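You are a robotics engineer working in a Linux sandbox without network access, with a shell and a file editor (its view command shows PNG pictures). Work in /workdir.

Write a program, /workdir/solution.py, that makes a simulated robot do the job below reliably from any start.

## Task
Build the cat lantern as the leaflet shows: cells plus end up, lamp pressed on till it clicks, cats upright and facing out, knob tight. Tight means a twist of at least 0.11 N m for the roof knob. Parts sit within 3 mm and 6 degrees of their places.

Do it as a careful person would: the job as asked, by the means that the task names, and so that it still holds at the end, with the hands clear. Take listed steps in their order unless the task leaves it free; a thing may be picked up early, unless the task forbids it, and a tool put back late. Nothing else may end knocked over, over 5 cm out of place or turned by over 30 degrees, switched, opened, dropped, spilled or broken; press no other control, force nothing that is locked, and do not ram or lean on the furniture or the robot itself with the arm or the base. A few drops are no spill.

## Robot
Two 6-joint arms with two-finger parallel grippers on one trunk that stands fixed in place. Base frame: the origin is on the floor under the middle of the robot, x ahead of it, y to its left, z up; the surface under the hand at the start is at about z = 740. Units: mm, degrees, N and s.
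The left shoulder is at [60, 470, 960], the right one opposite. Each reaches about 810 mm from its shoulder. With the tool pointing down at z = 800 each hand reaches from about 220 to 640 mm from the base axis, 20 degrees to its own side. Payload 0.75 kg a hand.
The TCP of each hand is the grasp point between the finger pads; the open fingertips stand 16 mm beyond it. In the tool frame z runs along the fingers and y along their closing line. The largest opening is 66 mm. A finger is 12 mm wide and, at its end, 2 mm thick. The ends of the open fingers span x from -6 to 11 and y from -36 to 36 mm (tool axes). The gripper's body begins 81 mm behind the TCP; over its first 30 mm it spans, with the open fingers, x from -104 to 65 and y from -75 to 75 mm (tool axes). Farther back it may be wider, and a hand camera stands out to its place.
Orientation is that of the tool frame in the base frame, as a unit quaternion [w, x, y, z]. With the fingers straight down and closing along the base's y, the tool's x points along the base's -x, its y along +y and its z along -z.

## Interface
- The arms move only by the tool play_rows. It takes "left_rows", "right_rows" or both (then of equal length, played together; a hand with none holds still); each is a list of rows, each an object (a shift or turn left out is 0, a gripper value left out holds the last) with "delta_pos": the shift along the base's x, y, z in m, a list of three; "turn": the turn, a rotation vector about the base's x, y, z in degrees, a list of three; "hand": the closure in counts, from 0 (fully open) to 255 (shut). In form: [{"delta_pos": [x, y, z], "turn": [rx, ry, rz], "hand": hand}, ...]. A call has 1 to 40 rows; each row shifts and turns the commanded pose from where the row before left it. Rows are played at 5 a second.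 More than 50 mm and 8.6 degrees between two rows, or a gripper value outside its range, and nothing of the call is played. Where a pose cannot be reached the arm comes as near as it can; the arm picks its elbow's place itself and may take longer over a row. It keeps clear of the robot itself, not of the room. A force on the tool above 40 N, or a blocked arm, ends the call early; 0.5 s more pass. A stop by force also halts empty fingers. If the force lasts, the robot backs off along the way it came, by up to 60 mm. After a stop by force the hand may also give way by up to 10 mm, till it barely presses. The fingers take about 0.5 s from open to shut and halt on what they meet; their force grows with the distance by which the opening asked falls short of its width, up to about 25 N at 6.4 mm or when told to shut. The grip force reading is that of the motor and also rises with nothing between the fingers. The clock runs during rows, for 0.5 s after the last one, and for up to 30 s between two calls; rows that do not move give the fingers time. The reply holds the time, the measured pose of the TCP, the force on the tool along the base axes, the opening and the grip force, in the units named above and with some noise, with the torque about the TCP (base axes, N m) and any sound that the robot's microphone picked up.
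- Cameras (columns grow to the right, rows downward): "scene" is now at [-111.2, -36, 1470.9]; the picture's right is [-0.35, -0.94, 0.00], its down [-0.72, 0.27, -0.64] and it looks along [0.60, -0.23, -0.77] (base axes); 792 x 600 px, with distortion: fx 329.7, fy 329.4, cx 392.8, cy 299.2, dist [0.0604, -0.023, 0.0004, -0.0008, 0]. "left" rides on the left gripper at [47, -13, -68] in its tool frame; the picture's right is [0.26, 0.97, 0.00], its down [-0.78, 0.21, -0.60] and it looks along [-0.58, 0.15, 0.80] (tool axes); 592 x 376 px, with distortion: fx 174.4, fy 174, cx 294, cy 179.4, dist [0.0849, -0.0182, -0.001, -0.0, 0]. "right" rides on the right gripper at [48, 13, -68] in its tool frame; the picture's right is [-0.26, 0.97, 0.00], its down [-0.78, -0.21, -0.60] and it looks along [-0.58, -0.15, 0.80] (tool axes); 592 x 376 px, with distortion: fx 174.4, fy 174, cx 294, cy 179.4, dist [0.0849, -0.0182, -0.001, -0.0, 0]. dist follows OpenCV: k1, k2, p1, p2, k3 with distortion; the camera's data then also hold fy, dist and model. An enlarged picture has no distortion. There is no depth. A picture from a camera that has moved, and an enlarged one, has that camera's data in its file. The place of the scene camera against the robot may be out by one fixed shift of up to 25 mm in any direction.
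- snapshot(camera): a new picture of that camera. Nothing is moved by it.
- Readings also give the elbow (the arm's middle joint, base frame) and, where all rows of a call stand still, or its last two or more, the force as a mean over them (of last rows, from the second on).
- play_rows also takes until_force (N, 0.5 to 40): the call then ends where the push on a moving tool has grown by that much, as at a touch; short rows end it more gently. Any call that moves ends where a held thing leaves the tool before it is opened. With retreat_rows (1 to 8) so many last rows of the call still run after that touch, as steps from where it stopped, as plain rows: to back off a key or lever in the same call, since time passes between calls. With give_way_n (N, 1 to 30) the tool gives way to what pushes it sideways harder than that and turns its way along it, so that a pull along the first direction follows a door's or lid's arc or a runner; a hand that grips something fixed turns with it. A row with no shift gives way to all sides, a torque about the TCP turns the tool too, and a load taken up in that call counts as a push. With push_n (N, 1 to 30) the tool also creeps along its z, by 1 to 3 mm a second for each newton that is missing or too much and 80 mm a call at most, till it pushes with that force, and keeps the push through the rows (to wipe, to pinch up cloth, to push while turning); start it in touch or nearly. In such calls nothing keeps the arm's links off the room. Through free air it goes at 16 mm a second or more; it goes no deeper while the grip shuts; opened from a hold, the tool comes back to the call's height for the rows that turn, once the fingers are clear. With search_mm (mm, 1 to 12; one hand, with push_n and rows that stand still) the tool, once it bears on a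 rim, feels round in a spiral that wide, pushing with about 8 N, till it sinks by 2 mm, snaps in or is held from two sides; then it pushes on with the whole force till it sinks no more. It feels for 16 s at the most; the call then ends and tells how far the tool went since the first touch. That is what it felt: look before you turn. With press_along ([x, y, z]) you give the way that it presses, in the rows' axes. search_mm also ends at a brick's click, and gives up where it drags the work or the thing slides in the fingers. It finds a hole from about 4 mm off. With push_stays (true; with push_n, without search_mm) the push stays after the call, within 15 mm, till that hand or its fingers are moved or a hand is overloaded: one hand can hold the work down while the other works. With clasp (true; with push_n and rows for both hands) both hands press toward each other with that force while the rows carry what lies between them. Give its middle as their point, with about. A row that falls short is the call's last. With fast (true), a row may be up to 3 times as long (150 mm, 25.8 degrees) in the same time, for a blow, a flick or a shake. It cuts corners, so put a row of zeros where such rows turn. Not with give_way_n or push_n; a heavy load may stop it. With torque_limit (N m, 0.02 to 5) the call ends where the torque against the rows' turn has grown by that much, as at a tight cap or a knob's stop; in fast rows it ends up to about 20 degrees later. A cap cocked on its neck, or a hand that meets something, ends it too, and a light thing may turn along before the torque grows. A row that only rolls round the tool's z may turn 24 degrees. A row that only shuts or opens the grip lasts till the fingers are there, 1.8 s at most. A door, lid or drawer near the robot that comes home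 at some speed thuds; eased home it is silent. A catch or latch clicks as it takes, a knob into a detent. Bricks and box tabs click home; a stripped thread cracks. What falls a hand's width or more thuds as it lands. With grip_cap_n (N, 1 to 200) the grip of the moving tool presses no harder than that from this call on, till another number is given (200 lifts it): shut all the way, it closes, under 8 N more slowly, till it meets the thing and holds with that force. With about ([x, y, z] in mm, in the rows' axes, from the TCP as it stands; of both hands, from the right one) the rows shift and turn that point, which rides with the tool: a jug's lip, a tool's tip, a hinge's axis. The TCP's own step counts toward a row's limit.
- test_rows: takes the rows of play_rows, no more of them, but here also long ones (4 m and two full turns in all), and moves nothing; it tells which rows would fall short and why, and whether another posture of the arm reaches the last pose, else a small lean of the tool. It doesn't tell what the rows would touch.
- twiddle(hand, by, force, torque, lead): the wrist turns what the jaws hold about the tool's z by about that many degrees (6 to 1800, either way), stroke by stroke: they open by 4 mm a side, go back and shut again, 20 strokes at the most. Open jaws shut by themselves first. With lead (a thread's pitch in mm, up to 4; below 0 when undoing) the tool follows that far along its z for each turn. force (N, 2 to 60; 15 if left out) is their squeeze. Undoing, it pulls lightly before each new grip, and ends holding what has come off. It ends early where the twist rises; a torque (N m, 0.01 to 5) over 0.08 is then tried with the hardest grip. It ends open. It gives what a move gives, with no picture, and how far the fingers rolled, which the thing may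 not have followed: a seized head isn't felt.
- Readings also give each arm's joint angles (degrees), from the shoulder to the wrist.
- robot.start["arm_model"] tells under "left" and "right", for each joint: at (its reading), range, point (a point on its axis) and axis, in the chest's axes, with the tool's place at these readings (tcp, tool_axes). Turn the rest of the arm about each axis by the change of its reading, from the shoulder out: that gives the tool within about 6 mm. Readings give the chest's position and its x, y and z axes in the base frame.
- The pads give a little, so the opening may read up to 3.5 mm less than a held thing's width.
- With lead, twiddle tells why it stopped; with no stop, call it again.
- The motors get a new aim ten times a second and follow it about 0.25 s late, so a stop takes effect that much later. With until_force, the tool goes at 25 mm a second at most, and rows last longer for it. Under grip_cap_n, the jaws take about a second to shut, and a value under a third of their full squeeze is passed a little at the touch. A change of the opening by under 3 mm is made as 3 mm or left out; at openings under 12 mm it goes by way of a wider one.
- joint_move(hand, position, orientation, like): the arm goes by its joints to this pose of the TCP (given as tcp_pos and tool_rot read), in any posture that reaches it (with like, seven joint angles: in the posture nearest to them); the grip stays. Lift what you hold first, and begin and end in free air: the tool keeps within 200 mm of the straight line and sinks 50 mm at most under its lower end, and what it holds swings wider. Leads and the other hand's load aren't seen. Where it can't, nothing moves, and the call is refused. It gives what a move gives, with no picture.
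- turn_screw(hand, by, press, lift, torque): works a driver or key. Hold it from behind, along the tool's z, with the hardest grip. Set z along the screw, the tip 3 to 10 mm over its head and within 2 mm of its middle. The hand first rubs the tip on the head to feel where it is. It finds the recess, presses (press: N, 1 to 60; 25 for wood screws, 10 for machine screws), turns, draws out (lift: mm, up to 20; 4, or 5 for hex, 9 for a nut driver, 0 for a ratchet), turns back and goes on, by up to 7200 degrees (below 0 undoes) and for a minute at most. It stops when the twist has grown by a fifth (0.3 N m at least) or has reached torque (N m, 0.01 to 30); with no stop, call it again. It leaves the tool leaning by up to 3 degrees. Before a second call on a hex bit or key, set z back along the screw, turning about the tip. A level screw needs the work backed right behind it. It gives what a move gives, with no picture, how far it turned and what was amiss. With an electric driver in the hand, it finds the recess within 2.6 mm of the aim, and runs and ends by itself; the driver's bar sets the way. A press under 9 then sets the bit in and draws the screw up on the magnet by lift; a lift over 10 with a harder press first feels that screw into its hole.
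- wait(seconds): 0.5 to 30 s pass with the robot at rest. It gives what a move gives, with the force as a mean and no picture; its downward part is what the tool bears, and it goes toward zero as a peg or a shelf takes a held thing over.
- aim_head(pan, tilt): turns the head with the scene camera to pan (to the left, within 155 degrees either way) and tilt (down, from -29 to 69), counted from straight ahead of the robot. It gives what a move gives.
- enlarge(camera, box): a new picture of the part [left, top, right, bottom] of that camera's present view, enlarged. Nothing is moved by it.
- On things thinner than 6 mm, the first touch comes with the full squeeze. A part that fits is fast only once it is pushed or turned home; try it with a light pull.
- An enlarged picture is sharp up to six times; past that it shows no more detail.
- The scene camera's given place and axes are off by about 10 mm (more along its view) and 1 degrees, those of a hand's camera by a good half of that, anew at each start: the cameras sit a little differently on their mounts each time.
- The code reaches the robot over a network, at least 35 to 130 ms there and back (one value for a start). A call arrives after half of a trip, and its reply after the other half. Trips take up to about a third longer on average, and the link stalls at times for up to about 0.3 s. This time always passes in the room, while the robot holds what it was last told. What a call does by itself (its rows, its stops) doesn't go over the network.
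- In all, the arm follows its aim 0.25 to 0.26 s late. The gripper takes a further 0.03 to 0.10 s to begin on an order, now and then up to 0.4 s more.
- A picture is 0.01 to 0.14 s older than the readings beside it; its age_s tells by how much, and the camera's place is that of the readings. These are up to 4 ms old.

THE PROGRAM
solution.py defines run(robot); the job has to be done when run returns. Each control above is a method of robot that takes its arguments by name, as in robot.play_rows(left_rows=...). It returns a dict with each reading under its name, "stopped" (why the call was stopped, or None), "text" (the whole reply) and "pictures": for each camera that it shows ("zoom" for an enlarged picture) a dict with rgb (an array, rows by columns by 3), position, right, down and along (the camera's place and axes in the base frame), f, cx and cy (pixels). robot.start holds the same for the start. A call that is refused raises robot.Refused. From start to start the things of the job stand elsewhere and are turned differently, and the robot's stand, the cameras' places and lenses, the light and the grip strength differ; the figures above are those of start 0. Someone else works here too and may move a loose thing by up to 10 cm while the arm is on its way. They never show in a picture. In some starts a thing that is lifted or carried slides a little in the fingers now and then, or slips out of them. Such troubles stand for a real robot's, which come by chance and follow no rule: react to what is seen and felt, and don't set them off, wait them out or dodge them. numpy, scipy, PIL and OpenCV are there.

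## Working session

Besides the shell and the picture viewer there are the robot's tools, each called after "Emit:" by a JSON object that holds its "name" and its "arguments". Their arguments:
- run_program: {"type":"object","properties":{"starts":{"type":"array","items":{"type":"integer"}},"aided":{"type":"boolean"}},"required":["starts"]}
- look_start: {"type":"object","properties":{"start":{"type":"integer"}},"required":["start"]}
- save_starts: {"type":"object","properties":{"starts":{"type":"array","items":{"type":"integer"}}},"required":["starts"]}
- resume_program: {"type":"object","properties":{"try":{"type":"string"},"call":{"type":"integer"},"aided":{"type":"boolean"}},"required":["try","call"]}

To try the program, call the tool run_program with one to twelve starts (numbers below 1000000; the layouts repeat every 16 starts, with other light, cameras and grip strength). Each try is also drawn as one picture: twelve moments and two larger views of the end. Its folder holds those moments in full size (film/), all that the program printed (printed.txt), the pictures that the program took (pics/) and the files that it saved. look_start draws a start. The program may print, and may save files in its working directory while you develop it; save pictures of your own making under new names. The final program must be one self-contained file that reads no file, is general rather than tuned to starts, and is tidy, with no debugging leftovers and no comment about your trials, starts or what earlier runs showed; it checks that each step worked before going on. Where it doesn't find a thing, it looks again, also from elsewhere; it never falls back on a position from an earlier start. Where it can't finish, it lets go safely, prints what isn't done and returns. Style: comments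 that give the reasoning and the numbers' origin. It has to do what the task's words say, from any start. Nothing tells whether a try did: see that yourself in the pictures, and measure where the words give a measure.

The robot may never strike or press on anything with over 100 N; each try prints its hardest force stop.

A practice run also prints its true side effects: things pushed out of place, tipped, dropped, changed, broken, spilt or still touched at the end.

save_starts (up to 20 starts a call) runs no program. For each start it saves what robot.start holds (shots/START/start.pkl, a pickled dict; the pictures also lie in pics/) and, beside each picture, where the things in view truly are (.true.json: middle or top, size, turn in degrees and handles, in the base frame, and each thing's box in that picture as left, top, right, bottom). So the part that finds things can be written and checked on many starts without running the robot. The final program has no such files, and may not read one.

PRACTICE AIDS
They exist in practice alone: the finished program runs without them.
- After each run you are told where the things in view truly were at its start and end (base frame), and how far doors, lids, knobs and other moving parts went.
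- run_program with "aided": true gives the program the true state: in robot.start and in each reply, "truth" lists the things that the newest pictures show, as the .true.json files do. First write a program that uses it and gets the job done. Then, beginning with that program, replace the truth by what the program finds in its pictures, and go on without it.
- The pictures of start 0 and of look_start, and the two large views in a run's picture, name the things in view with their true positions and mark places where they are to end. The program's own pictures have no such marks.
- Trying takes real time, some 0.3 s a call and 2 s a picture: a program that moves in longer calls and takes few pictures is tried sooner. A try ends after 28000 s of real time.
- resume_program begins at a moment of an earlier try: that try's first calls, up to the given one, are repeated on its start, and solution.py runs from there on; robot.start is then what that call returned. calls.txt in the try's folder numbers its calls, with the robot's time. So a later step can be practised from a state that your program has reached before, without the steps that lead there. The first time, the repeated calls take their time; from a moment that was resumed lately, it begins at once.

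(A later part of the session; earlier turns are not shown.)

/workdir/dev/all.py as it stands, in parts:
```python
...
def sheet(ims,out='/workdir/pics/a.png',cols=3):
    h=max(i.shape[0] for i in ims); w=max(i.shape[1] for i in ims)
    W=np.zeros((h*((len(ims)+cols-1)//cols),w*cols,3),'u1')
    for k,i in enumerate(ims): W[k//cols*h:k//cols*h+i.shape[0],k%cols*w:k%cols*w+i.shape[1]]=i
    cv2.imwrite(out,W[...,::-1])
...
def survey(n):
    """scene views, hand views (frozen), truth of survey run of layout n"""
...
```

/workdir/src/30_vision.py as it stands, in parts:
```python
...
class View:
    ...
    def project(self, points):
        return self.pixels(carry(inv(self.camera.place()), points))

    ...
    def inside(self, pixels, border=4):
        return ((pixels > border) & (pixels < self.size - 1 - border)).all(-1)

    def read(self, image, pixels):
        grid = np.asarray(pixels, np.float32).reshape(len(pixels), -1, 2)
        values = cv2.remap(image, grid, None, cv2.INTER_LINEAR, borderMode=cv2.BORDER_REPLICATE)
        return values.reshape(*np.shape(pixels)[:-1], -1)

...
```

```bash
cd /workdir && cat src/60_bench.py dev/all.py dev/harness.py dev/d1.py dev/x2.py dev/x1.py ov.py
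```

```text
# ---------------------------------------------------------------- looking and moving at the bench

class Trouble(Exception):
    """A step did not work."""


UPRIGHT = pose(R=turn(Y * 180))                  # the tool pointing straight down


def pointing(azimuth, tilt, roll=0):
    """The tool's axes when it leans out by tilt toward azimuth, rolled about its own z."""
    return about(2, azimuth) @ about(1, 180 - tilt) @ about(2, roll)


class Bench:
    """The robot, the board before it and the things that are known to be there."""

    def __init__(self, robot):
        self.robot = robot
        self.arms = [Arm(robot, 'right'), Arm(robot, 'left')]
        self.eye = Frame(np.eye(4))
        self.deck = Frame(np.eye(4), shape=DECK)
        self.board, self.base = Frame(at(), shape=BOARD), Frame(at(), shape=BASE)
        self.parts = []

    def other(self, arm):
        return self.arms[arm is self.arms[0]]

    def solids(self):
        return [self.board, self.base, self.deck, *self.parts, *self.arms[0].body, *self.arms[1].body]

    def room(self, without=()):
        things = [p for p in self.parts if p.parent is None and p not in without]
        return Room([self.board, self.base, self.deck, Frame(at(), shape=LEAFLET), *things])

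    def look(self, arm, points=None, most=6):
        """A picture from an arm's camera, or the scene camera, enlarged on these points."""
        name, camera = (arm.side, arm.camera) if arm else ('scene', self.eye)
        lens = self.robot.start['pictures'][name]
        size = np.array(lens['rgb'].shape[1::-1])
        middle, half = size / 2, size / 2
        if points is not None:
            seen = carry(inv(camera.place()), points)
            flat = np.clip(seen[:, :2] / np.maximum(seen[:, 2:], 1), -2, 2)
            pixels = flat * (1 + lens['dist'][0] * (flat ** 2).sum(1, keepdims=True)) * lens['f']
            pixels = np.clip(pixels + [lens['cx'], lens['cy']], 0, size)
            half = half * np.clip(((np.ptp(pixels, axis=0) + 12) / size).max(), 1 / most, 1)
            middle = np.clip((pixels.min(0) + pixels.max(0)) / 2, half, size - half)
        reply = self.robot.enlarge(camera=name, box=np.round(np.r_[middle - half, middle + half]).astype(int).tolist())
        return View(reply['pictures']['zoom'], camera)

    def rest_joints(self, arm):
        """Beside the board's end and high over it, where the arm hides nothing from the scene camera."""
        return joints_for(pose((235, 20 * arm.sign, 110), pointing(0, 10)))

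    def rest(self, arm):
        if np.abs(arm.q - self.rest_joints(arm)).max() > 3:
            self.travel(arm, self.rest_joints(arm))

    def passable(self, arm, path, room, crowd):
        """Whether the arm and what it holds keep clear along these joint readings."""
        poses = np.array([arm.tool_at(q) for q in path])
        tips, roots, palm = hand_points(arm.side, arm.width)
        load = [carry(p.T, p.points) for p in self.parts if p.parent is arm.tool]
        forearms = np.array([T @ arm.wrist(q) for T, q in zip(poses, path)])
        bodies = [(poses, np.concatenate([tips[::3], roots, *load]), 4), (poses, palm, 6), (forearms, FOREARM_POINTS, 10)]
        # Fast rows cut corners, so away from its ends the path needs a wider berth.
        gone = norm(poses[:, None, :3, 3] - poses[[0, -1], :3, 3], axis=2).min(1)
        for frames, points, margin in bodies:
            if not (room.clear(frames[1:], points, margin).all() and room.clear(frames[gone > 45], points, 18).all()):
                return False
            placed = points[::3] @ frames[:, :3, :3].transpose(0, 2, 1) + frames[:, None, :3, 3]
            gaps = crowd.query(placed, distance_upper_bound=41)[0].min(1)
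            if (gaps < np.clip(gone * 0.6, 10, 40))[1:].any():
                return False
        return True

    def travel(self, arm, goal):
        """Takes an arm to these joint readings: straight if it can, else over the things or round them."""
        room, other = self.room(), self.other(arm)
        crowd = cKDTree(np.concatenate(
            [carry(other.tool.T, np.concatenate(hand_points(other.side, other.width))),
             carry(other.forearm.T, FOREARM_POINTS),
             *(carry(p.place(), p.points) for p in self.parts if p.parent is other.tool)]))

        def moved(q, rise, back):
            T = arm.tool_at(q)
            for inward in range(0, 200, 15):
                near = arm.joints(shifted(T, Z * rise - T[:3, 2] * back - inward * heading(q[0])))
                if near[2] > LOWEST[2]:
                    break
            return np.clip(near, LOWEST, HIGHEST)

        routes = [[goal]]
        for rise, back in ((50, 0), (0, 70), (100, 0), (50, 120), (160, 0)):
            first, last = moved(arm.q, rise, back), moved(goal, rise, back)
            routes += [[first, goal], [last, goal], [first, last, goal]]
        routes += [[first, self.rest_joints(arm), last, goal] for first, last, _ in routes[3::3]]
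        for stops in routes:
            legs = zip([arm.q] + stops, stops)
            path = np.concatenate([np.linspace(a, b, int(np.abs((b - a) * [9, 9, 7, 4, 4, 2]).max() / 14) + 2) for a, b in legs])
            if self.passable(arm, path, room, crowd):
                #dbg dbg('travel',arm.side,len(stops),goal)
                if arm.swing(stops)['stopped']:
                    raise Trouble(f'the {arm.side} arm met something on its way')
                return
        raise Trouble(f'no clear way for the {arm.side} arm')

    def find_board(self):
        """Clears the view, and finds the board with the scene camera."""
        for arm in self.arms:
            arm.swing([self.rest_joints(arm)])
        self.robot.aim_head(pan=0, tilt=50)
        for _ in range(3):
            picture = self.robot.enlarge(camera='scene', box=[132, 90, 660, 490])['pictures']['zoom']
            # The search spans 220 mm round the middle of both arms' reach, over a table 740 mm high.
            self.eye.T = at(-430, 60, TABLE_Z - 740) @ camera_pose(picture)
            things = [self.board, self.base, *self.parts]
            if register(View(picture, self.eye), self.eye, things, [], 220) > 0.45:
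                break
        else:
            raise Trouble('the board with the kit is not in view')
        self.deck.T = self.eye.T @ inv(camera_pose(picture))
        self.deck.T = at(*self.deck.T[:2, 3], TABLE_Z - 740, bearing(self.deck.T[:, 0]))
        for arm in self.arms:
            arm.stand = self.deck.T @ arm.shoulder
            arm.update()

    def calibrate(self, arm):
        """Looks at the board with the wrist in several postures; returns the views."""
        things, views = [self.board, self.base, *self.parts], []
        aim = np.array([10, 190, 20] if arm.sign > 0 else [0, -40, 10])
        outward = bearing(aim - arm.stand[:3, 3])
        for aside, tilt, roll in ((0, 25, 0), (0, 45, 75), (50, 40, -20), (-45, 35, 10), (0, 15, -80), (0, 55, -10)):
            R = pointing(outward + aside * arm.sign, tilt, roll)
            poses = np.array([pose(aim - R[:, 2] * far, R) for far in range(150, 330, 15)])
            good = (room_in_joints(arm.joints(poses)) > 0) & self.room().takes_hand(poses, arm.side, WIDEST, (60, 60, 60))
            if not good.any():
                continue
            self.travel(arm, arm.joints(poses[good][0]))
            view = self.look(arm, carry(pose(aim), np.r_[np.eye(3), -np.eye(3)] * [130, 130, 20]), most=1.6)
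            if views:
                arm.tool.cov = arm.tool_doubt()
                agree, _, (arm.tool.cov,) = fit([view], things, [arm.tool], self.solids())
            else:
                agree = register(view, arm.tool, things, arm.body, 100)
            #dbg dbg('cal',arm.side,agree,change_of(arm.tool_at(arm.q),arm.tool.T)); keep(view,things,self.solids(),'cal')
            if agree > 0.45:
                view.camera = Frame(arm.camera.place())
                views.append(view)
                arm.calibrate()
            arm.update()
        if len(views) < 4:
            raise Trouble(f'the {arm.side} camera does not make out the board')
        self.deck.T = arm.base() @ inv(arm.shoulder)
        return views

    def settle(self, arm, goal, point=PINCH, within=0.4, tries=5):
        """Corrects the tool's pose till a point of it is within so many mm of its aim, sideways."""
        for _ in range(tries + 1):
            miss = carry(goal, point) - carry(arm.tool.T, point)
            #dbg dbg('settle',miss,change_of(arm.tool.T,goal)[3:],arm.joints(goal)-arm.q)
            if norm(miss * [1, 1, 0.3]) < within and norm(change_of(arm.tool.T, goal)[3:]) < 0.6 or _ == tries:
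                return norm(miss)
            arm.slide(goal)

    def vantage(self, arm, point, eyes):
        """Joint readings that put an arm's camera at one of these places, with the point in plain view."""
        outward = bearing(point - arm.stand[:3, 3])
        turns = np.array([pointing(outward + aside, tilt, roll) for aside in (0, -40, 40, -90, 90)
                          for tilt in range(0, 80, 15) for roll in range(-150, 151, 30)])
        poses = np.tile(np.eye(4), (len(eyes), len(turns), 1, 1))
        poses[..., :3, :3] = turns
        poses[..., :3, 3] = np.array(eyes)[:, None] - turns @ arm.camera.T[:3, 3]
        poses = poses.reshape(-1, 4, 4)
        # The fingers fill the picture's lower part, so the point should show well above its middle.
        lenses = poses @ arm.camera.T
        seen = unit(((point - lenses[:, :3, 3])[:, None] @ lenses[:, :3, :3])[:, 0])
        aslant = np.arccos(seen @ unit(np.array([0, -0.42, 1]))) / RAD
        q = arm.joints(poses)
        cost = aslant + 0.1 * np.abs(q - arm.q).max(1) + 10 * (np.arange(len(poses)) // len(turns))
        good = np.flatnonzero((aslant < 20) & (room_in_joints(q) > 0))
        good = good[self.room().takes_hand(poses[good], arm.side, arm.width, (25, 25, 25))]
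        return q[good[np.argmin(cost[good])]] if len(good) else None
import glob,pickle,time,json,sys,os
for _f in sorted(glob.glob('/workdir/src/*.py')): exec(compile(open(_f).read(),_f,'exec'))
np.set_printoptions(precision=2,suppress=True,linewidth=200)
def load(run):
    L=pickle.load(open(f'/workdir/runs/{run}/log.pkl','rb'))
    for l in L:
        if 'pic' in l and l['pic']['rgb'].ndim<3: l['pic']['rgb']=cv2.imdecode(l['pic']['rgb'],1)
    return L
def static():
    return [Frame(at(),shape=BOARD),Frame(at(),shape=BASE),Frame(at(*FRAME_REST),shape=FRAME)]+[Frame(at(*p,1,-90),shape=POST) for p in POST_HOLDERS]+[Frame(at(*p,.3)@pose(R=turn(Y*2.3)),shape=PANEL) for p in PANEL_RACKS]
def overlay(v,things,others=(),sc=1,title=''):
    im=cv2.resize(v.rgb.astype('u1'),None,fx=sc,fy=sc,interpolation=cv2.INTER_CUBIC)
    o=Outline(v,list(things),list(others),most=3000); ok=o.agreement()
    for q,a in zip(o.pixels,ok):
        cv2.circle(im,tuple(np.round(((q+.5)*sc-.5)*8).astype(int)),6,(0,255,0) if a else (255,0,255),-1,cv2.LINE_AA,3)
    cv2.putText(im,title,(3,14),0,.5,(0,255,255),1)
    return im
def sheet(ims,out='/workdir/pics/a.png',cols=3):
    h=max(i.shape[0] for i in ims); w=max(i.shape[1] for i in ims)
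    W=np.zeros((h*((len(ims)+cols-1)//cols),w*cols,3),'u1')
    for k,i in enumerate(ims): W[k//cols*h:k//cols*h+i.shape[0],k%cols*w:k%cols*w+i.shape[1]]=i
    cv2.imwrite(out,W[...,::-1])
class Fake:
    def __init__(s,n): s.start=pickle.load(open(f'/workdir/shots/{n}/start.pkl','rb'))
POST00={0:(382,42),1:(482,-8),2:(482,42),3:(432,92),4:(482,42),5:(382,-58),6:(482,-8),7:(432,-108),8:(432,42),9:(382,-58),10:(382,92),11:(432,-8),12:(432,92),13:(432,-8),14:(482,-58),15:(432,92)}
def origin(n): return np.array([POST00[n%16][0]+8,POST00[n%16][1]-122,754.])
def rundir(run):
    return (glob.glob(f'/workdir/keep/{run}*')+glob.glob(f'/workdir/runs/{run}*'))[0]
class Log:
    def __init__(s,run):
        s.d=rundir(run); s.all=pickle.load(open(s.d+'/log.pkl','rb')); s.start=s.all[0][2]
        s.calls=[l for l in s.all if l[0]!='note']; s.notes=[l[1] for l in s.all if l[0]=='note']
    def pic(s,n):
        k=sum(c[0]=='enlarge' for c in s.calls[:n]); f=sorted(glob.glob(s.d+'/pics/*_zoom.png'),key=lambda f:int(f.split('/')[-1].split('_')[0]))[k]
        p=s.calls[n][2]['pictures']['zoom']; return dict(p,rgb=cv2.imread(f)[...,::-1].copy())
def survey(n):
    """scene views, hand views (frozen), truth of survey run of layout n"""
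    L=Log('0*_start%d'%(16+n)); S=[]; H=[]
    for k in L.notes:
        v=View(L.pic(k['n']),Frame(k['cam'])); v.n=k['n']
        v.covers=[Frame(k['deck'],shape=DECK)]
        for T,w,F,side in zip(k['tools'],k['widths'],k['forearms'],('right','left')):
            v.covers+=[Frame(T@at(y=s*w/2),shape=f) for f,s in zip(FINGERS,(1,-1))]+[Frame(T,shape=PALMS[side]),Frame(F,shape=LOWER_ARM)]
        (S if k['tag']=='scene' else H).append(v)
    tr={(t['name'],tuple(t['centre'])):t for k in L.notes for t in L.calls[k['n']][2].get('truth',[]) if 'centre' in t}
    return S,H,list(tr.values()),L

# ---- dev harness (not part of the final program)
import pickle, time, builtins, traceback, sys
np.set_printoptions(precision=2,suppress=True,linewidth=200)
_OUT=[]; _LOG=[]; _STATE={'t':0,'n':0,'pic':0}
def dbg(*a):
    _OUT.append('%6.1f #%d '%(_STATE['t'],_STATE['n'])+' '.join(('%.2f'%x if isinstance(x,(float,np.floating)) else str(x)) for x in a))
    with open('out.txt','a') as f: f.write(_OUT[-1]+'\n')
def overlay(v,things,others=(),title=''):
    im=v.rgb.astype('u1').copy()
    if things:
        o=Outline(v,list(things),list(others),most=1500); ok=o.agreement()
        for q,a in zip(o.pixels,ok): cv2.circle(im,tuple(np.round(q*8).astype(int)),5,(0,255,0) if a else (255,0,255),-1,cv2.LINE_AA,3)
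    cv2.putText(im,title,(3,14),0,.5,(0,255,255),1)
    return im
def keep(v,things,others=(),title=''):
    _STATE['pic']+=1
    cv2.imwrite('o%04d_%d.jpg'%(_STATE['n'],_STATE['pic']),overlay(v,things,others,'#%d %s'%(_STATE['n'],title))[...,::-1],[1,88])
class Spy:
    def __init__(s,r): s._r=r; s.start=r.start; s.Refused=r.Refused; _LOG.append(('start',{},r.start))
    def __getattr__(s,n):
        f=getattr(s._r,n)
        def g(**k):
            r=f(**k); _STATE['n']+=1; _STATE['t']=r.get('t',_STATE['t'])
            c={a:b for a,b in r.items() if a!='pictures'}
            c['pictures']={a:{x:y for x,y in p.items() if x!='rgb'} for a,p in r.get('pictures',{}).items()}
            _LOG.append((n,k,c))
            extra=[x for x in r['text'].split('\n') if x.split(':')[0] not in r and 'joints allow' not in x and x.strip()]
            if n not in('enlarge','snapshot') and(r.get('stopped') or extra): dbg('   reply',n,r.get('stopped'),extra)
            return r
        return g
_run=run
def run(robot):
    t=time.time(); c=time.process_time()
    try: _run(Spy(robot))
    except Exception: dbg(traceback.format_exc())
    finally:
        pickle.dump(_LOG,open('log.pkl','wb'))
        dbg('END real %.0f cpu %.0f'%(time.time()-t,time.process_time()-c))
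        builtins.print(_OUT[-1][:100]+"".join(x[-300:] for x in _OUT if "Traceback" in x))
from all import *
def refine(S,known):
    eye=Frame(S[0].camera.T); J=transfer(eye.T); eye.cov=J@spread(1.5,.5)@J.T
    for v in S: v.camera=eye
    return fit(S,known,[eye],[],wide=False)
def label(n):
    S,H,tr,L=survey(n); known=static(); t=time.time()
    r=refine(S,known); refine(S,known)
    spots=[(v,s) for v in S for s in stray_spots(v,known)]; t1=time.time()
    out=[]
    for kind,cnt in((ROOFS,1),(LAMPS,1),(CELLS,3),(KNOBS,1),(DIFFUSERS,1)):
        c=[]
        for v,s in spots:
            g=[(slid_to_edges(p,v),p) for p in guesses(kind,v,s)]
            c+=sorted(g,key=lambda x:-x[0])[:2]
        c.sort(key=lambda x:-x[0]); res=[]
        for sc,p in c[:8+4*cnt]:
            vs=sightings(S,p,1)+sightings(H,p,2); a,k,_=fit(vs,[p],[p],known); res.append((a,k,sc,p))
        res.sort(key=lambda x:-x[0]); kept=[]
        for r in res:
            if all(norm(r[3].middle()-q[3].middle())>14 for q in kept): kept.append(r)
        print(n,kind.name,' | '.join('%.2f/%d/%.2f %s t%.0f'%(a,k,sc,np.round(p.middle()).astype(int),angle_between(p.T[:3,2],Z)) for a,k,sc,p in kept[:cnt+1]))
        out+=[(kind.name,q[3].T,q[0]) for q in kept[:cnt]]
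    print(len(spots),'spots %.1f %.1f'%(t1-t,time.time()-t1),flush=True)
    return out
if __name__=='__main__':
    for n in map(int,sys.argv[1:]): pickle.dump(label(n),open('lab%d.pkl'%n,'wb'))
def mk(shape,T):
    f=Frame(T,shape=shape); f.points=sprinkled(shape,5); return f
def note(tag,v,b):
    _LOG.append(('note',dict(tag=tag,n=_STATE['n'],cam=v.camera.place(),tools=[a.tool.T for a in b.arms],widths=[a.width for a in b.arms],forearms=[a.forearm.T for a in b.arms],deck=b.deck.T,bases=[a.base() for a in b.arms],errors=[a.errors for a in b.arms]),{}))
def run(robot):
    b=Bench(robot)
    b.parts=[mk(FRAME,at(*FRAME_REST))]+[mk(POST,at(*p,1,-90)) for p in POST_HOLDERS]+[mk(PANEL,at(*p,.3)@pose(R=turn(Y*2.3))) for p in PANEL_RACKS]
    b.find_board(); things=[b.board,b.base,*b.parts]
    for x in (-125,85):
        for y in (-330,0,330):
            v=b.look(None,carry(at(x,y),[[120,165,0],[-120,165,0],[120,-165,0],[-120,-165,0]])); note('scene',v,b)
    for a in b.arms:
        b.calibrate(a); dbg(a.errors)
        for pt in ([(-170,-40,0),(-100,-330,0)] if a.sign<0 else [(45,290,20),(45,150,20),(-130,330,0),(-170,140,0),(40,410,0)]):
            pt=np.array(pt,float); home=unit((a.stand[:3,3]-pt)*[1,1,0])
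            q=b.vantage(a,pt,[pt+Z*220+home*k for k in (0,50,100,160)])
            if q is None: dbg('no vantage',pt); continue
            try: b.travel(a,q)
            except Trouble as e: dbg(e); continue
            v=b.look(a,carry(pose(pt),np.r_[np.eye(3),-np.eye(3)]*[120,120,20]),most=3)
            a.tool.cov=a.tool_doubt(); r=fit([v],things,[a.tool],b.solids()); dbg('survey',pt,r[:2],change_of(a.tool_at(a.q),a.tool.T)); a.update(); note('survey',v,b)
        b.rest(a)
def mk(shape,T):
    f=Frame(T,shape=shape); f.points=sprinkled(shape,5); return f
def note(tag,v,b):
    _LOG.append(('note',dict(tag=tag,n=_STATE['n'],cam=v.camera.place(),tools=[a.tool.T for a in b.arms],widths=[a.width for a in b.arms],parts=[p.place() for p in b.parts]),{}))
def run(robot):
    b=Bench(robot)
    b.parts=[mk(FRAME,at(*FRAME_REST))]+[mk(POST,at(*p,1,-90)) for p in POST_HOLDERS]+[mk(PANEL,at(*p,.3)@pose(R=turn(Y*2.3))) for p in PANEL_RACKS]
    b.find_board()
    lamp,knob,dif,roof,c1,c2,c3=loose=[mk(LAMP,at(-140.2,343.7)),mk(KNOB,at(-33.1,-147.5)),mk(DIFFUSER,at(-125.7,-18.8)),mk(ROOF,at(-52,-336.5,0,31.3)),mk(CELL,at(-103,91.1)),mk(CELL,at(-106,238.8)),mk(CELL,at(-41,347))]
    R,Lf=b.arms
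    for a in b.arms: b.calibrate(a); dbg(a.errors); b.rest(a)
    b.parts+=loose
    def around(p,r): return carry(p.place(),p.shape.middle+np.r_[np.eye(3),-np.eye(3)]*r)
    jobs=[('knob',knob,R,[0,0,12.5],45,0,27),('dif',dif,R,[0,0,9],45,0,27),('roof',roof,R,[0,0,42],1.3,0,27),('frame',b.parts[0],R,[-46.8,0,5.5],90,0,10),
          ('lamp',lamp,Lf,[0,0,7],-30,0,47),('cell',c1,Lf,[0,0,38],-60,0,14),('post',b.parts[1],Lf,[0,0,72],-60,0,17),('panel',b.parts[8],Lf,[0,0,58],-90,0,3)]
    for name,p,a,pt,az,tilt,w in jobs:
      try:
        o=b.other(a); c=carry(p.T,pt)
        if name in('knob','dif','roof','lamp','cell'):
            out=bearing(c-a.stand[:3,3])
            for aside,tl in((40,45),(-40,40)):
                Rm=pointing(out+aside,tl); T=pose(c-Rm[:,2]*(75 if name!='roof' else 110),Rm)
                if room_in_joints(a.joints(T))>0 and b.room().takes_hand(T[None],a.side,66,(10,10,15))[0]:
                    b.travel(a,a.joints(T)); v=b.look(a,around(p,p.shape.radius*1.1)); note(name+'_rest',v,b)
        Rm=pointing(az,tilt); G=pose(c-Rm@PINCH,Rm); pre=G@at(z=-45)
        a.grip(min(66,w+18)); b.travel(a,a.joints(pre)); b.settle(a,pre,within=.6,tries=2)
        v=b.look(a,around(p,p.shape.radius*1.1)); note(name+'_pre',v,b)
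        T0=p.T; p.cov=spread((2,2,.3),(.2,.2,3)); r=fit([v],[p],[p],b.solids()); dbg(name,'fit',r[:2],change_of(T0,p.T)); keep(v,[p],b.solids(),name)
        c=carry(p.T,pt); G=pose(c-Rm@PINCH,Rm)
        a.slide(G@at(z=-6)); b.settle(a,G,within=.5,tries=3)
        r=a.grip(0); dbg('gripped',name,a.width,r[a.side+'_finger_force'],change_of(G,a.tool.T))
        G=a.tool.T; p.attach(a.tool)
        a.slide(shifted(G,Z*25),8); a.slide(shifted(G,Z*60)); dbg('lifted',a.width)
        v=b.look(a,around(p,p.shape.radius*1.1)); note(name+'_held',v,b); keep(v,[p],b.solids(),name)
        v=b.look(None,around(p,40)); note(name+'_held',v,b); keep(v,[p],b.solids(),name)
        mid=np.array([-60,30,290.]); s=-a.sign
        for roll in (0,-70*s):
            Rm=pointing(90*s,80,roll); b.travel(a,a.joints(pose(mid-Y*s*20,Rm)))
            if roll==0:
                far=np.abs(carry(p.T,p.points)[:,2]).max()
                Ro=pointing(-90*s,85,0); b.travel(o,o.joints(pose(mid+Y*s*(far+45)+Z*(5-far*.2)-X*(47 if name=='frame' else 0),Ro)))
            v=b.look(None,around(p,40)); note(name+'_air',v,b); keep(v,[p],b.solids(),name)
            v=b.look(o,around(p,p.shape.radius*1.1)); note(name+'_air',v,b); keep(v,[p],b.solids(),name)
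            v=b.look(a,around(p,p.shape.radius*1.1)); note(name+'_air',v,b)
        b.rest(o)
        b.travel(a,a.joints(shifted(G,Z*45)))
        hover=18 if name in('post','panel') else 5
        a.slide(shifted(G,Z*hover)); b.settle(a,shifted(G,Z*hover),within=.4,tries=4)
        a.slide(G,4); dbg('down',change_of(G,a.tool.T),a.force)
        a.grip(min(66,w+18)); p.attach(None); a.slide(a.tool.T@at(z=-50))
        v=b.look(a,around(p,p.shape.radius*1.1)); keep(v,[p],b.solids(),name+' back')
        if name=='frame': b.rest(a)
      except Trouble as e: dbg('TROUBLE',name,e); 
      if p.parent: return
import sys,glob,cv2,numpy as np
# ov.py run out cols scale first last [step] : sheet of overlay pictures by call number
run,out,cols,sc,a,b=sys.argv[1],sys.argv[2],int(sys.argv[3]),float(sys.argv[4]),int(sys.argv[5]),int(sys.argv[6])
d=glob.glob('/workdir/runs/'+run+'*')[0]
fs=sorted(glob.glob(d+'/o[0-9]*_*.jpg'),key=lambda f:[int(x) for x in f.split('/')[-1][1:-4].split('_')])
fs=[f for f in fs if a<=int(f.split('/')[-1][1:5])<=b]
W=int(592*sc);H=int(400*sc); S=np.zeros((H*((len(fs)+cols-1)//cols),W*cols,3),'u1')
for k,f in enumerate(fs):
    im=cv2.imread(f); s=min(W/im.shape[1],H/im.shape[0]); im=cv2.resize(im,(int(im.shape[1]*s),int(im.shape[0]*s)),interpolation=cv2.INTER_AREA if s<1 else cv2.INTER_CUBIC)
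    S[k//cols*H:k//cols*H+im.shape[0],k%cols*W:k%cols*W+im.shape[1]]=im
cv2.imwrite('/workdir/pics/'+out+'.png',S); print(len(fs))
```

View /workdir/start0/pics/000_scene.png

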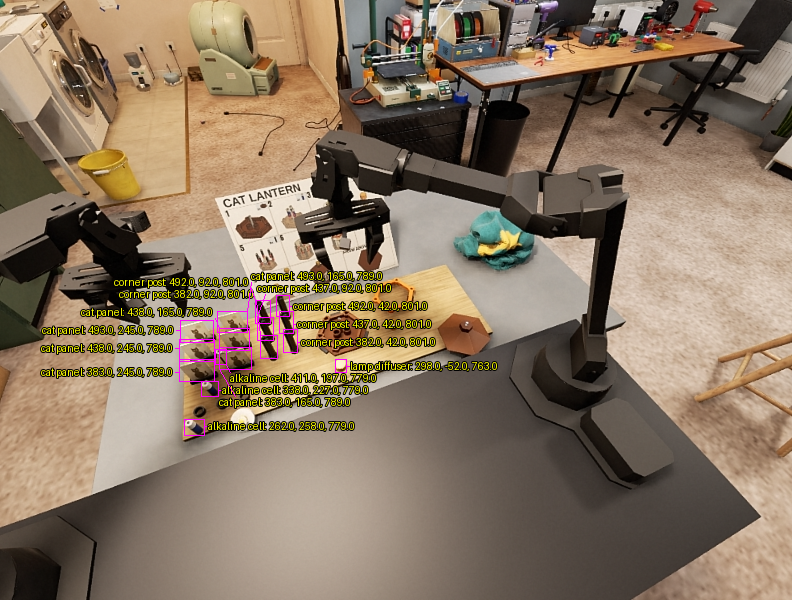

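```bash
cd /workdir/dev && cat d1a.txt d1b.txt | cut -c1-230; cat > e0.py <<'E'
from all import *
ims=[]
for n in map(int,sys.argv[1:]):
    S,H,tr,L=survey(n)
    # top-down mosaic from scene tiles
    xs=np.arange(190,-260,-1.);ys=np.arange(540,-480,-1.)
    G=np.stack([*np.meshgrid(xs,ys,indexing='ij'),np.full((len(xs),len(ys)),0.)],-1)
    M=np.zeros(G.shape,'f4')
    for v in S:
        px=v.project(G); ok=v.inside(px,1); M[ok]=v.read(v.rgb,px)[ok]
    M=M.astype('u1'); cv2.putText(M,str(n),(5,25),0,.9,(255,0,0),2); ims.append(M)
sheet(ims,cols=2)
E
python e0.py 0 1 3 4 8 15
```

```text
0 roof 0.84/430/0.46 [-119 -290   29] t0 | 0.57/339/0.37 [-2  0 28] t1
0 lamp 0.53/261/0.58 [-134  255   -2] t147 | 0.42/276/0.49 [-142  251   12] t147
0 cell 0.92/24/0.44 [ 28 -44   7] t90 | 0.75/271/0.58 [-52 307  25] t0 | 0.73/33/0.48 [  50 -212    7] t90 | 0.72/179/0.67 [-128  338   25] t0
0 knob 0.87/85/0.54 [ -31 -131   13] t0 | 0.61/66/0.41 [  41 -205   13] t90
0 diffuser 0.88/191/0.70 [-92  28   9] t0 | 0.53/78/0.48 [ -26 -133    9] t0
146 spots 1.1 23.5
2 roof 0.81/701/0.56 [ -44 -363   29] t0 | 0.48/133/0.26 [  66 -181   28] t0
2 lamp 0.74/116/0.60 [-104   37   10] t0 | 0.35/130/0.32 [235  41  -2] t147
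2 cell 0.82/186/0.59 [-94 396  -7] t89 | 0.80/333/0.61 [-60 224  25] t0 | 0.79/282/0.59 [-48 303  25] t0 | 0.53/15/0.43 [156 177  11] t0
2 knob 0.82/154/0.60 [ -66 -106   13] t1 | 0.51/68/0.38 [-106   31   13] t90
2 diffuser 0.89/194/0.69 [-56 144   9] t0 | 0.62/92/0.47 [230  44  -1] t90
150 spots 1.0 23.8
3 roof 0.83/543/0.46 [-106 -301   29] t0 | 0.42/159/0.27 [  67 -180   28] t0
3 lamp 0.65/345/0.72 [-140   34   -3] t147 | 0.41/104/0.33 [  18 -219   12] t147
3 cell 0.88/24/0.46 [ 40 -37   7] t90 | 0.77/328/0.54 [-37 270  25] t0 | 0.75/218/0.61 [-162  362   -7] t90 | 0.73/264/0.60 [-105  344   25] t0
3 knob 0.58/200/0.40 [-75 122  14] t0 | 0.46/152/0.39 [-189  -91   -1] t89
3 diffuser 0.79/154/0.61 [-194  -91   -1] t89 | 0.68/84/0.44 [230  66  -1] t90
147 spots 1.0 23.1
4 roof 0.80/695/0.55 [ -45 -333   29] t0 | 0.34/125/0.26 [  65 -182   28] t0
4 lamp 0.75/270/0.70 [-135    5   -2] t147 | 0.48/275/0.45 [-145    5   12] t147
4 cell 0.81/199/0.54 [-112  190   25] t0 | 0.79/251/0.55 [-60 305  25] t0 | 0.30/186/0.45 [-248  204   -7] t90 | 0.30/160/0.47 [-248  162   -7] t90
4 knob 0.41/152/0.49 [-103  270   13] t0 | 0.37/62/0.40 [234 199  -1] t90
4 diffuser 0.90/171/0.70 [-101  270    9] t0 | 0.50/195/0.47 [-261  188   -1] t89
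148 spots 1.0 24.0
5 roof 0.79/614/0.59 [  31 -340   29] t0 | 0.40/454/0.33 [-1  1 27] t1
5 lamp 0.83/477/0.52 [-103  152   10] t0 | 0.23/116/0.39 [ 10 -85  12] t147
5 cell 0.70/266/0.57 [-53 299  25] t0 | 0.65/157/0.65 [-143  350   11] t0 | 0.45/163/0.66 [-150  347   25] t0 | 0.34/114/0.59 [-10 138   7] t90
5 knob 0.71/89/0.46 [-92 -49  13] t0 | 0.67/86/0.52 [ -51 -140   13] t1
5 diffuser 0.93/80/0.75 [ -45 -144    9] t0 | 0.44/140/0.52 [-94 332  13] t90
144 spots 1.0 23.9
6 roof 0.88/524/0.60 [-101 -327   28] t0 | 0.43/94/0.29 [  65 -185   28] t0
6 lamp 0.86/409/0.69 [-85 185  10] t0 | 0.35/160/0.39 [109 142  12] t146
6 cell 0.74/155/0.69 [-113  378   11] t1 | 0.71/101/0.60 [138 140   7] t90 | 0.68/186/0.52 [-108  264   25] t1 | 0.64/356/0.60 [-42 323  25] t0
6 knob 0.89/47/0.56 [-103   53   13] t0 | 0.85/74/0.53 [  28 -279   13] t0
6 diffuser 0.97/87/0.69 [-97  52   9] t0 | 0.62/122/0.46 [-258  206   -1] t90
150 spots 1.0 24.6
7 roof 0.68/319/0.52 [ -86 -189   28] t0 | 0.37/206/0.32 [  67 -180   28] t0
7 lamp 0.70/357/0.62 [-104   73   10] t1 | 0.56/34/0.37 [209 125  -2] t147
7 cell 0.84/189/0.59 [-161  171   -7] t90 | 0.82/171/0.65 [-41 283  25] t0 | 0.74/184/0.68 [-114  378   11] t0 | 0.56/80/0.52 [ 52 247   7] t90
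7 knob 0.74/98/0.52 [-117  -55   13] t0 | 0.71/28/0.39 [225 125  -1] t90
7 diffuser 0.87/128/0.75 [-91  14   8] t0 | 0.71/14/0.57 [225 125  -1] t90
150 spots 1.0 24.7
8 roof 0.46/189/0.35 [  66 -178   28] t0 | 0.40/266/0.36 [ 8 -7 28] t1
8 lamp 0.79/406/0.61 [-100  213   11] t0 | 0.27/204/0.37 [ 66 145  12] t147
8 cell 0.79/169/0.63 [-160   17   -7] t90 | 0.77/228/0.62 [-66 314  25] t0 | 0.73/226/0.53 [-41 398  -7] t89 | 0.60/91/0.49 [ 51 248   7] t90
8 knob 0.83/136/0.59 [ -84 -260   13] t0 | 0.52/81/0.64 [ -98 -191   13] t0
8 diffuser 0.90/98/0.73 [ -92 -195    9] t0 | 0.46/68/0.49 [-10 122  13] t90
144 spots 1.0 21.7
9 roof 0.85/484/0.54 [-105 -289   29] t0 | 0.39/266/0.27 [  67 -173   28] t0
9 lamp 0.66/251/0.56 [-136  364   -2] t146 | 0.30/192/0.33 [169 143  -2] t146
9 cell 0.80/306/0.62 [-72 235  25] t0 | 0.79/287/0.61 [-47 289  25] t0 | 0.57/23/0.49 [ 50 171  25] t0 | 0.55/78/0.49 [ 50 325   7] t90
9 knob 0.82/87/0.56 [ -55 -133   13] t0 | 0.41/160/0.56 [-54 128  13] t1
9 diffuser 0.89/161/0.64 [-48 127   9] t0 | 0.59/75/0.52 [  4 121  13] t90
150 spots 1.0 23.1
10 roof 0.77/651/0.60 [ -55 -334   29] t0 | 0.54/339/0.33 [-2  0 28] t1
10 lamp 0.72/251/0.56 [-137  344   -2] t146 | 0.40/119/0.37 [  68 -515   -2] t147
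10 cell 0.84/121/0.63 [-103   91   25] t1 | 0.84/208/0.63 [-41 347  25] t0 | 0.82/204/0.70 [-106  239   25] t0 | 0.57/104/0.48 [ 51 248   7] t90
10 knob 0.79/85/0.56 [ -37 -146   13] t0 | 0.23/78/0.48 [ 49 172  13] t90
10 diffuser 0.50/101/0.45 [ -32 -148    9] t0 | 0.44/135/0.47 [  34 -206   13] t89
140 spots 0.9 21.4
11 roof 0.73/690/0.68 [ -45 -336   29] t0 | 0.32/309/0.28 [  65 -175   28] t2
11 lamp 0.60/370/0.62 [-139  -23   -2] t147 | 0.51/98/0.30 [ 128 -165   12] t147
11 cell 0.79/122/0.53 [-161  179   -7] t90 | 0.75/36/0.47 [140 172  25] t0 | 0.57/51/0.41 [-172  532   -7] t90 | 0.53/91/0.49 [101 138   7] t90
11 knob 0.85/148/0.60 [-132  -97   13] t0 | 0.38/200/0.36 [-149  184    0] t90
11 diffuser 0.91/107/0.77 [-103   92    8] t0 | 0.58/169/0.45 [-175  179   -1] t88
143 spots 1.0 22.9
12 roof 0.89/520/0.48 [-105 -331   29] t0 | 0.49/111/0.28 [  66 -186   28] t0
12 lamp 0.76/306/0.64 [-105   89   10] t0 | 0.31/107/0.32 [ 212 -464   -2] t147
12 cell 0.95/22/0.44 [ 29 -43   7] t90 | 0.77/205/0.59 [-43 283  25] t0 | 0.71/83/0.44 [ -35 -154    7] t90 | 0.71/206/0.57 [-109  -41   25] t0
12 knob 0.86/153/0.55 [ -11 -270   13] t0 | 0.67/84/0.54 [ -33 -114   13] t1
12 diffuser 0.92/77/0.47 [ -26 -116    9] t0 | 0.44/52/0.47 [183 167  -1] t90
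146 spots 1.0 22.6
13 roof 0.89/364/0.39 [-124 -225   29] t0 | 0.41/385/0.41 [ 9 -5 27] t1
13 lamp 0.86/334/0.59 [-59 115  10] t1 | 0.44/27/0.36 [201 191  -2] t147
13 cell 0.85/222/0.60 [-66 188  25] t0 | 0.77/201/0.66 [-90 379  11] t0 | 0.63/46/0.57 [205 167  -7] t90 | 0.61/70/0.49 [205 149  -7] t90
13 knob 0.67/183/0.57 [-99  18  13] t0 | 0.49/149/0.55 [-113  -56   14] t0
13 diffuser 0.66/131/0.63 [-110  -56    9] t0 | 0.37/207/0.50 [-99  16   9] t0
150 spots 0.9 22.9
14 roof 0.83/496/0.52 [-118 -313   29] t0 | 0.31/236/0.26 [  57 -172   28] t1
14 lamp 0.84/312/0.56 [-135  182   11] t1 | 0.49/181/0.77 [-125  182   -4] t0
14 cell 0.68/226/0.48 [-129  301   25] t0 | 0.66/176/0.64 [-128  241   25] t1 | 0.65/190/0.53 [-43 395  -7] t90 | 0.45/112/0.50 [ 92 138   7] t90
14 knob 0.81/132/0.45 [  -9 -263   14] t0 | 0.78/120/0.63 [-118  -84    3] t8
14 diffuser 0.84/129/0.70 [-119  -85    8] t1 | 0.61/83/0.44 [232  91  -1] t90
150 spots 1.0 24.0
15 roof 0.53/324/0.29 [-2  0 28] t1 | 0.21/373/0.32 [-113 -384   14] t1
15 lamp 0.71/337/0.65 [-121  -81   10] t1 | 0.34/85/0.37 [43 13 12] t146
15 cell 0.83/172/0.61 [-78 174  25] t0 | 0.75/268/0.59 [-34 324  25] t0 | 0.75/313/0.54 [-72  91  25] t0 | 0.29/261/0.62 [-113   22    7] t90
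15 knob 0.65/165/0.50 [-110   19   13] t0 | 0.51/84/0.54 [ -24 -117   13] t1
15 diffuser 0.93/76/0.74 [ -17 -119    9] t0 | 0.39/92/0.64 [180 137  -1] t90
146 spots 1.1 24.5
```

View /workdir/pics/a.png

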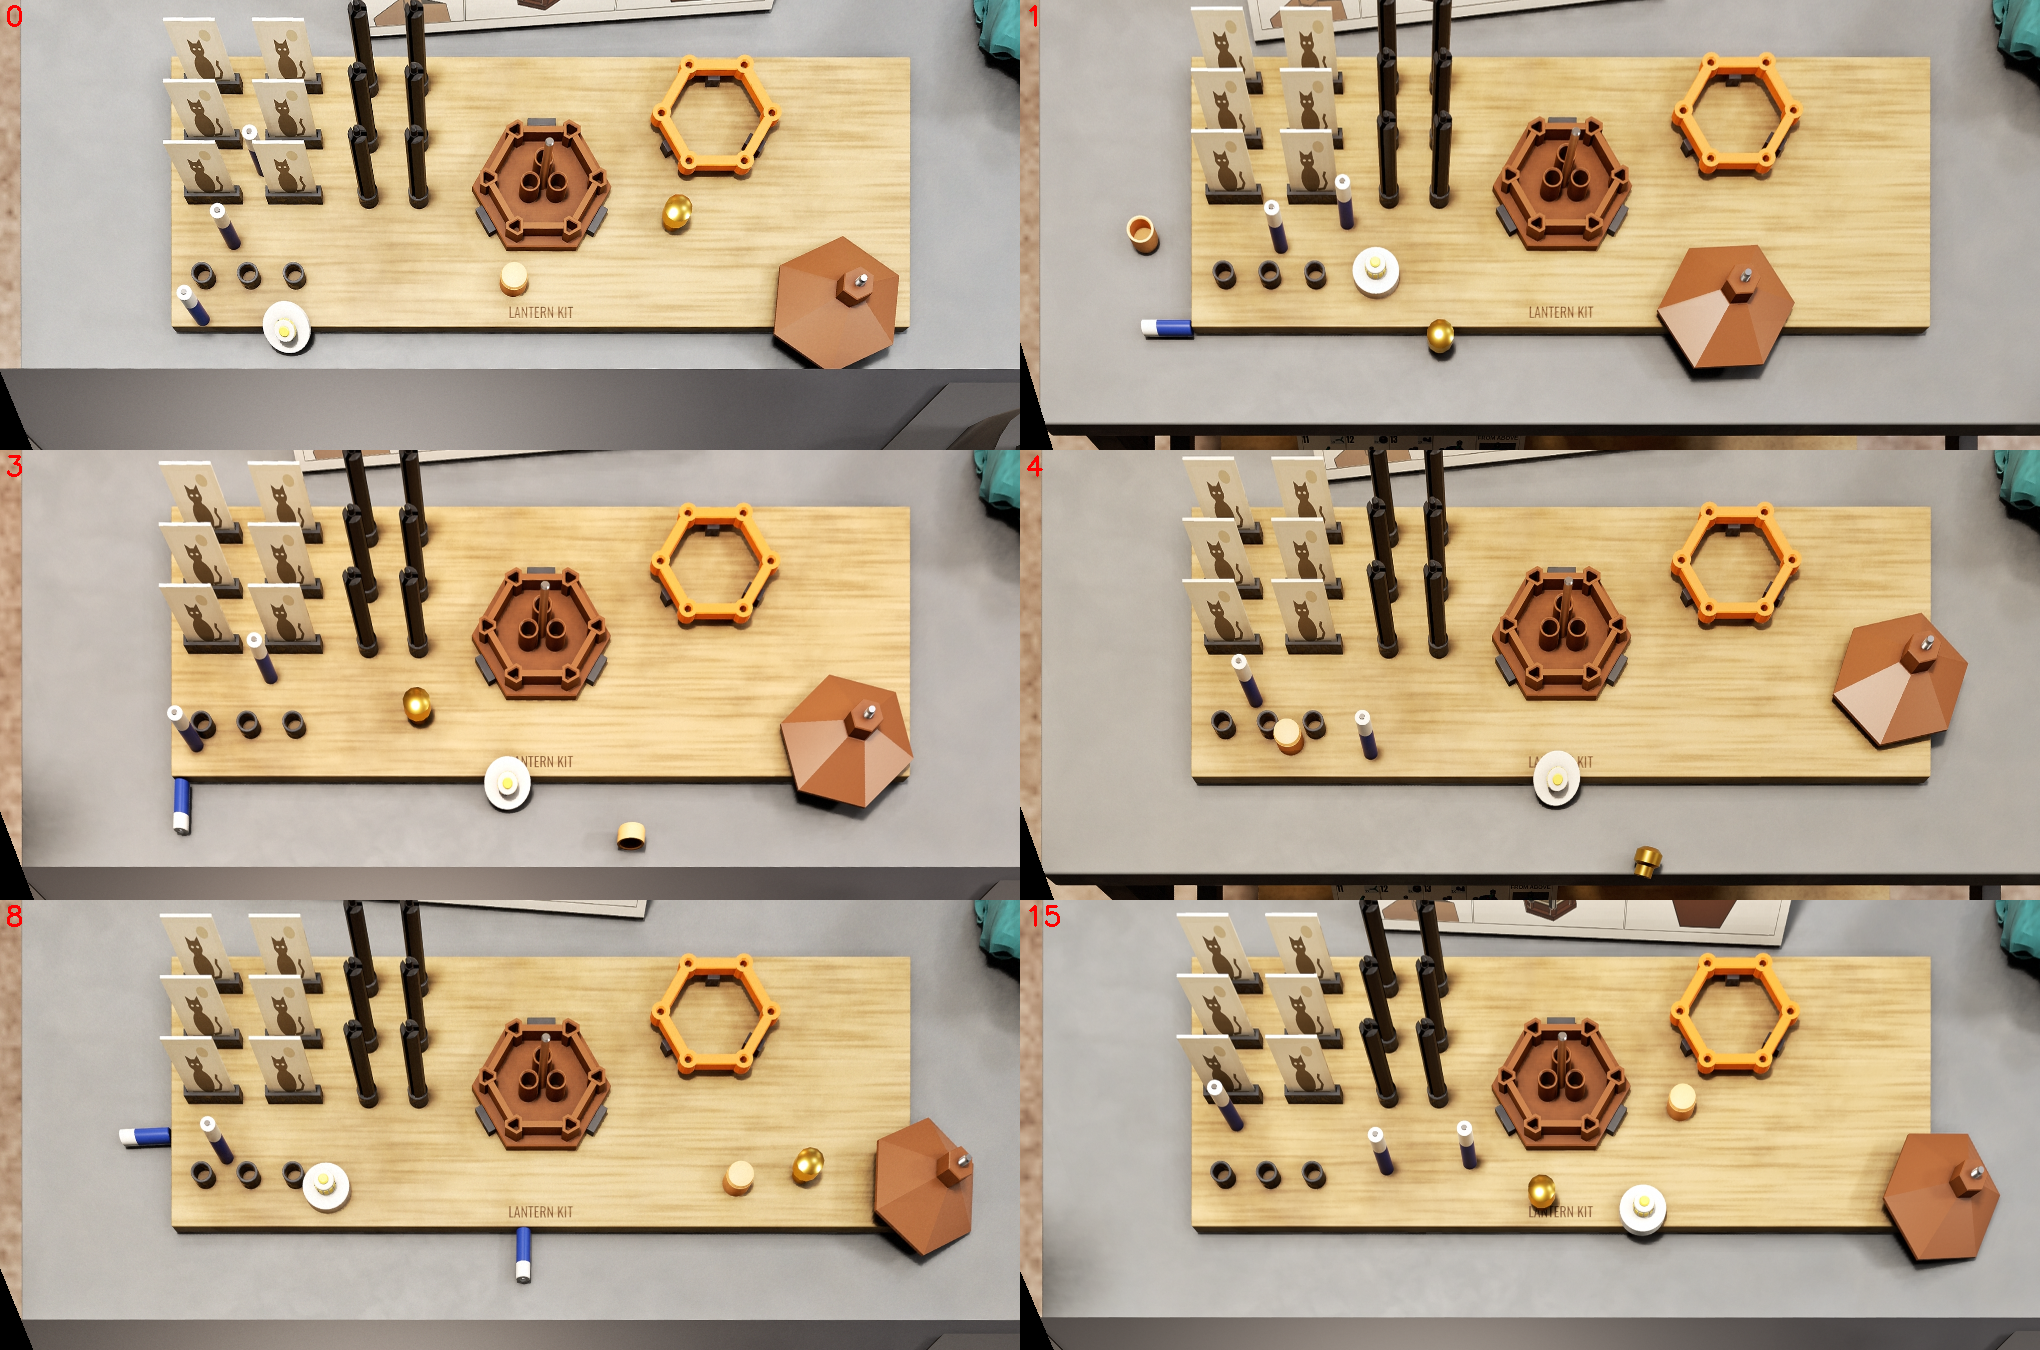

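```bash
cd /workdir/dev && python e0.py 2 5 6 7 9 10 11 12 13 14 && python -c "
import cv2;i=cv2.imread('/workdir/pics/a.png');cv2.imwrite('/workdir/pics/a.png',cv2.resize(i,None,fx=.8,fy=.8,interpolation=cv2.INTER_AREA))"
```

```text
(no output)
```

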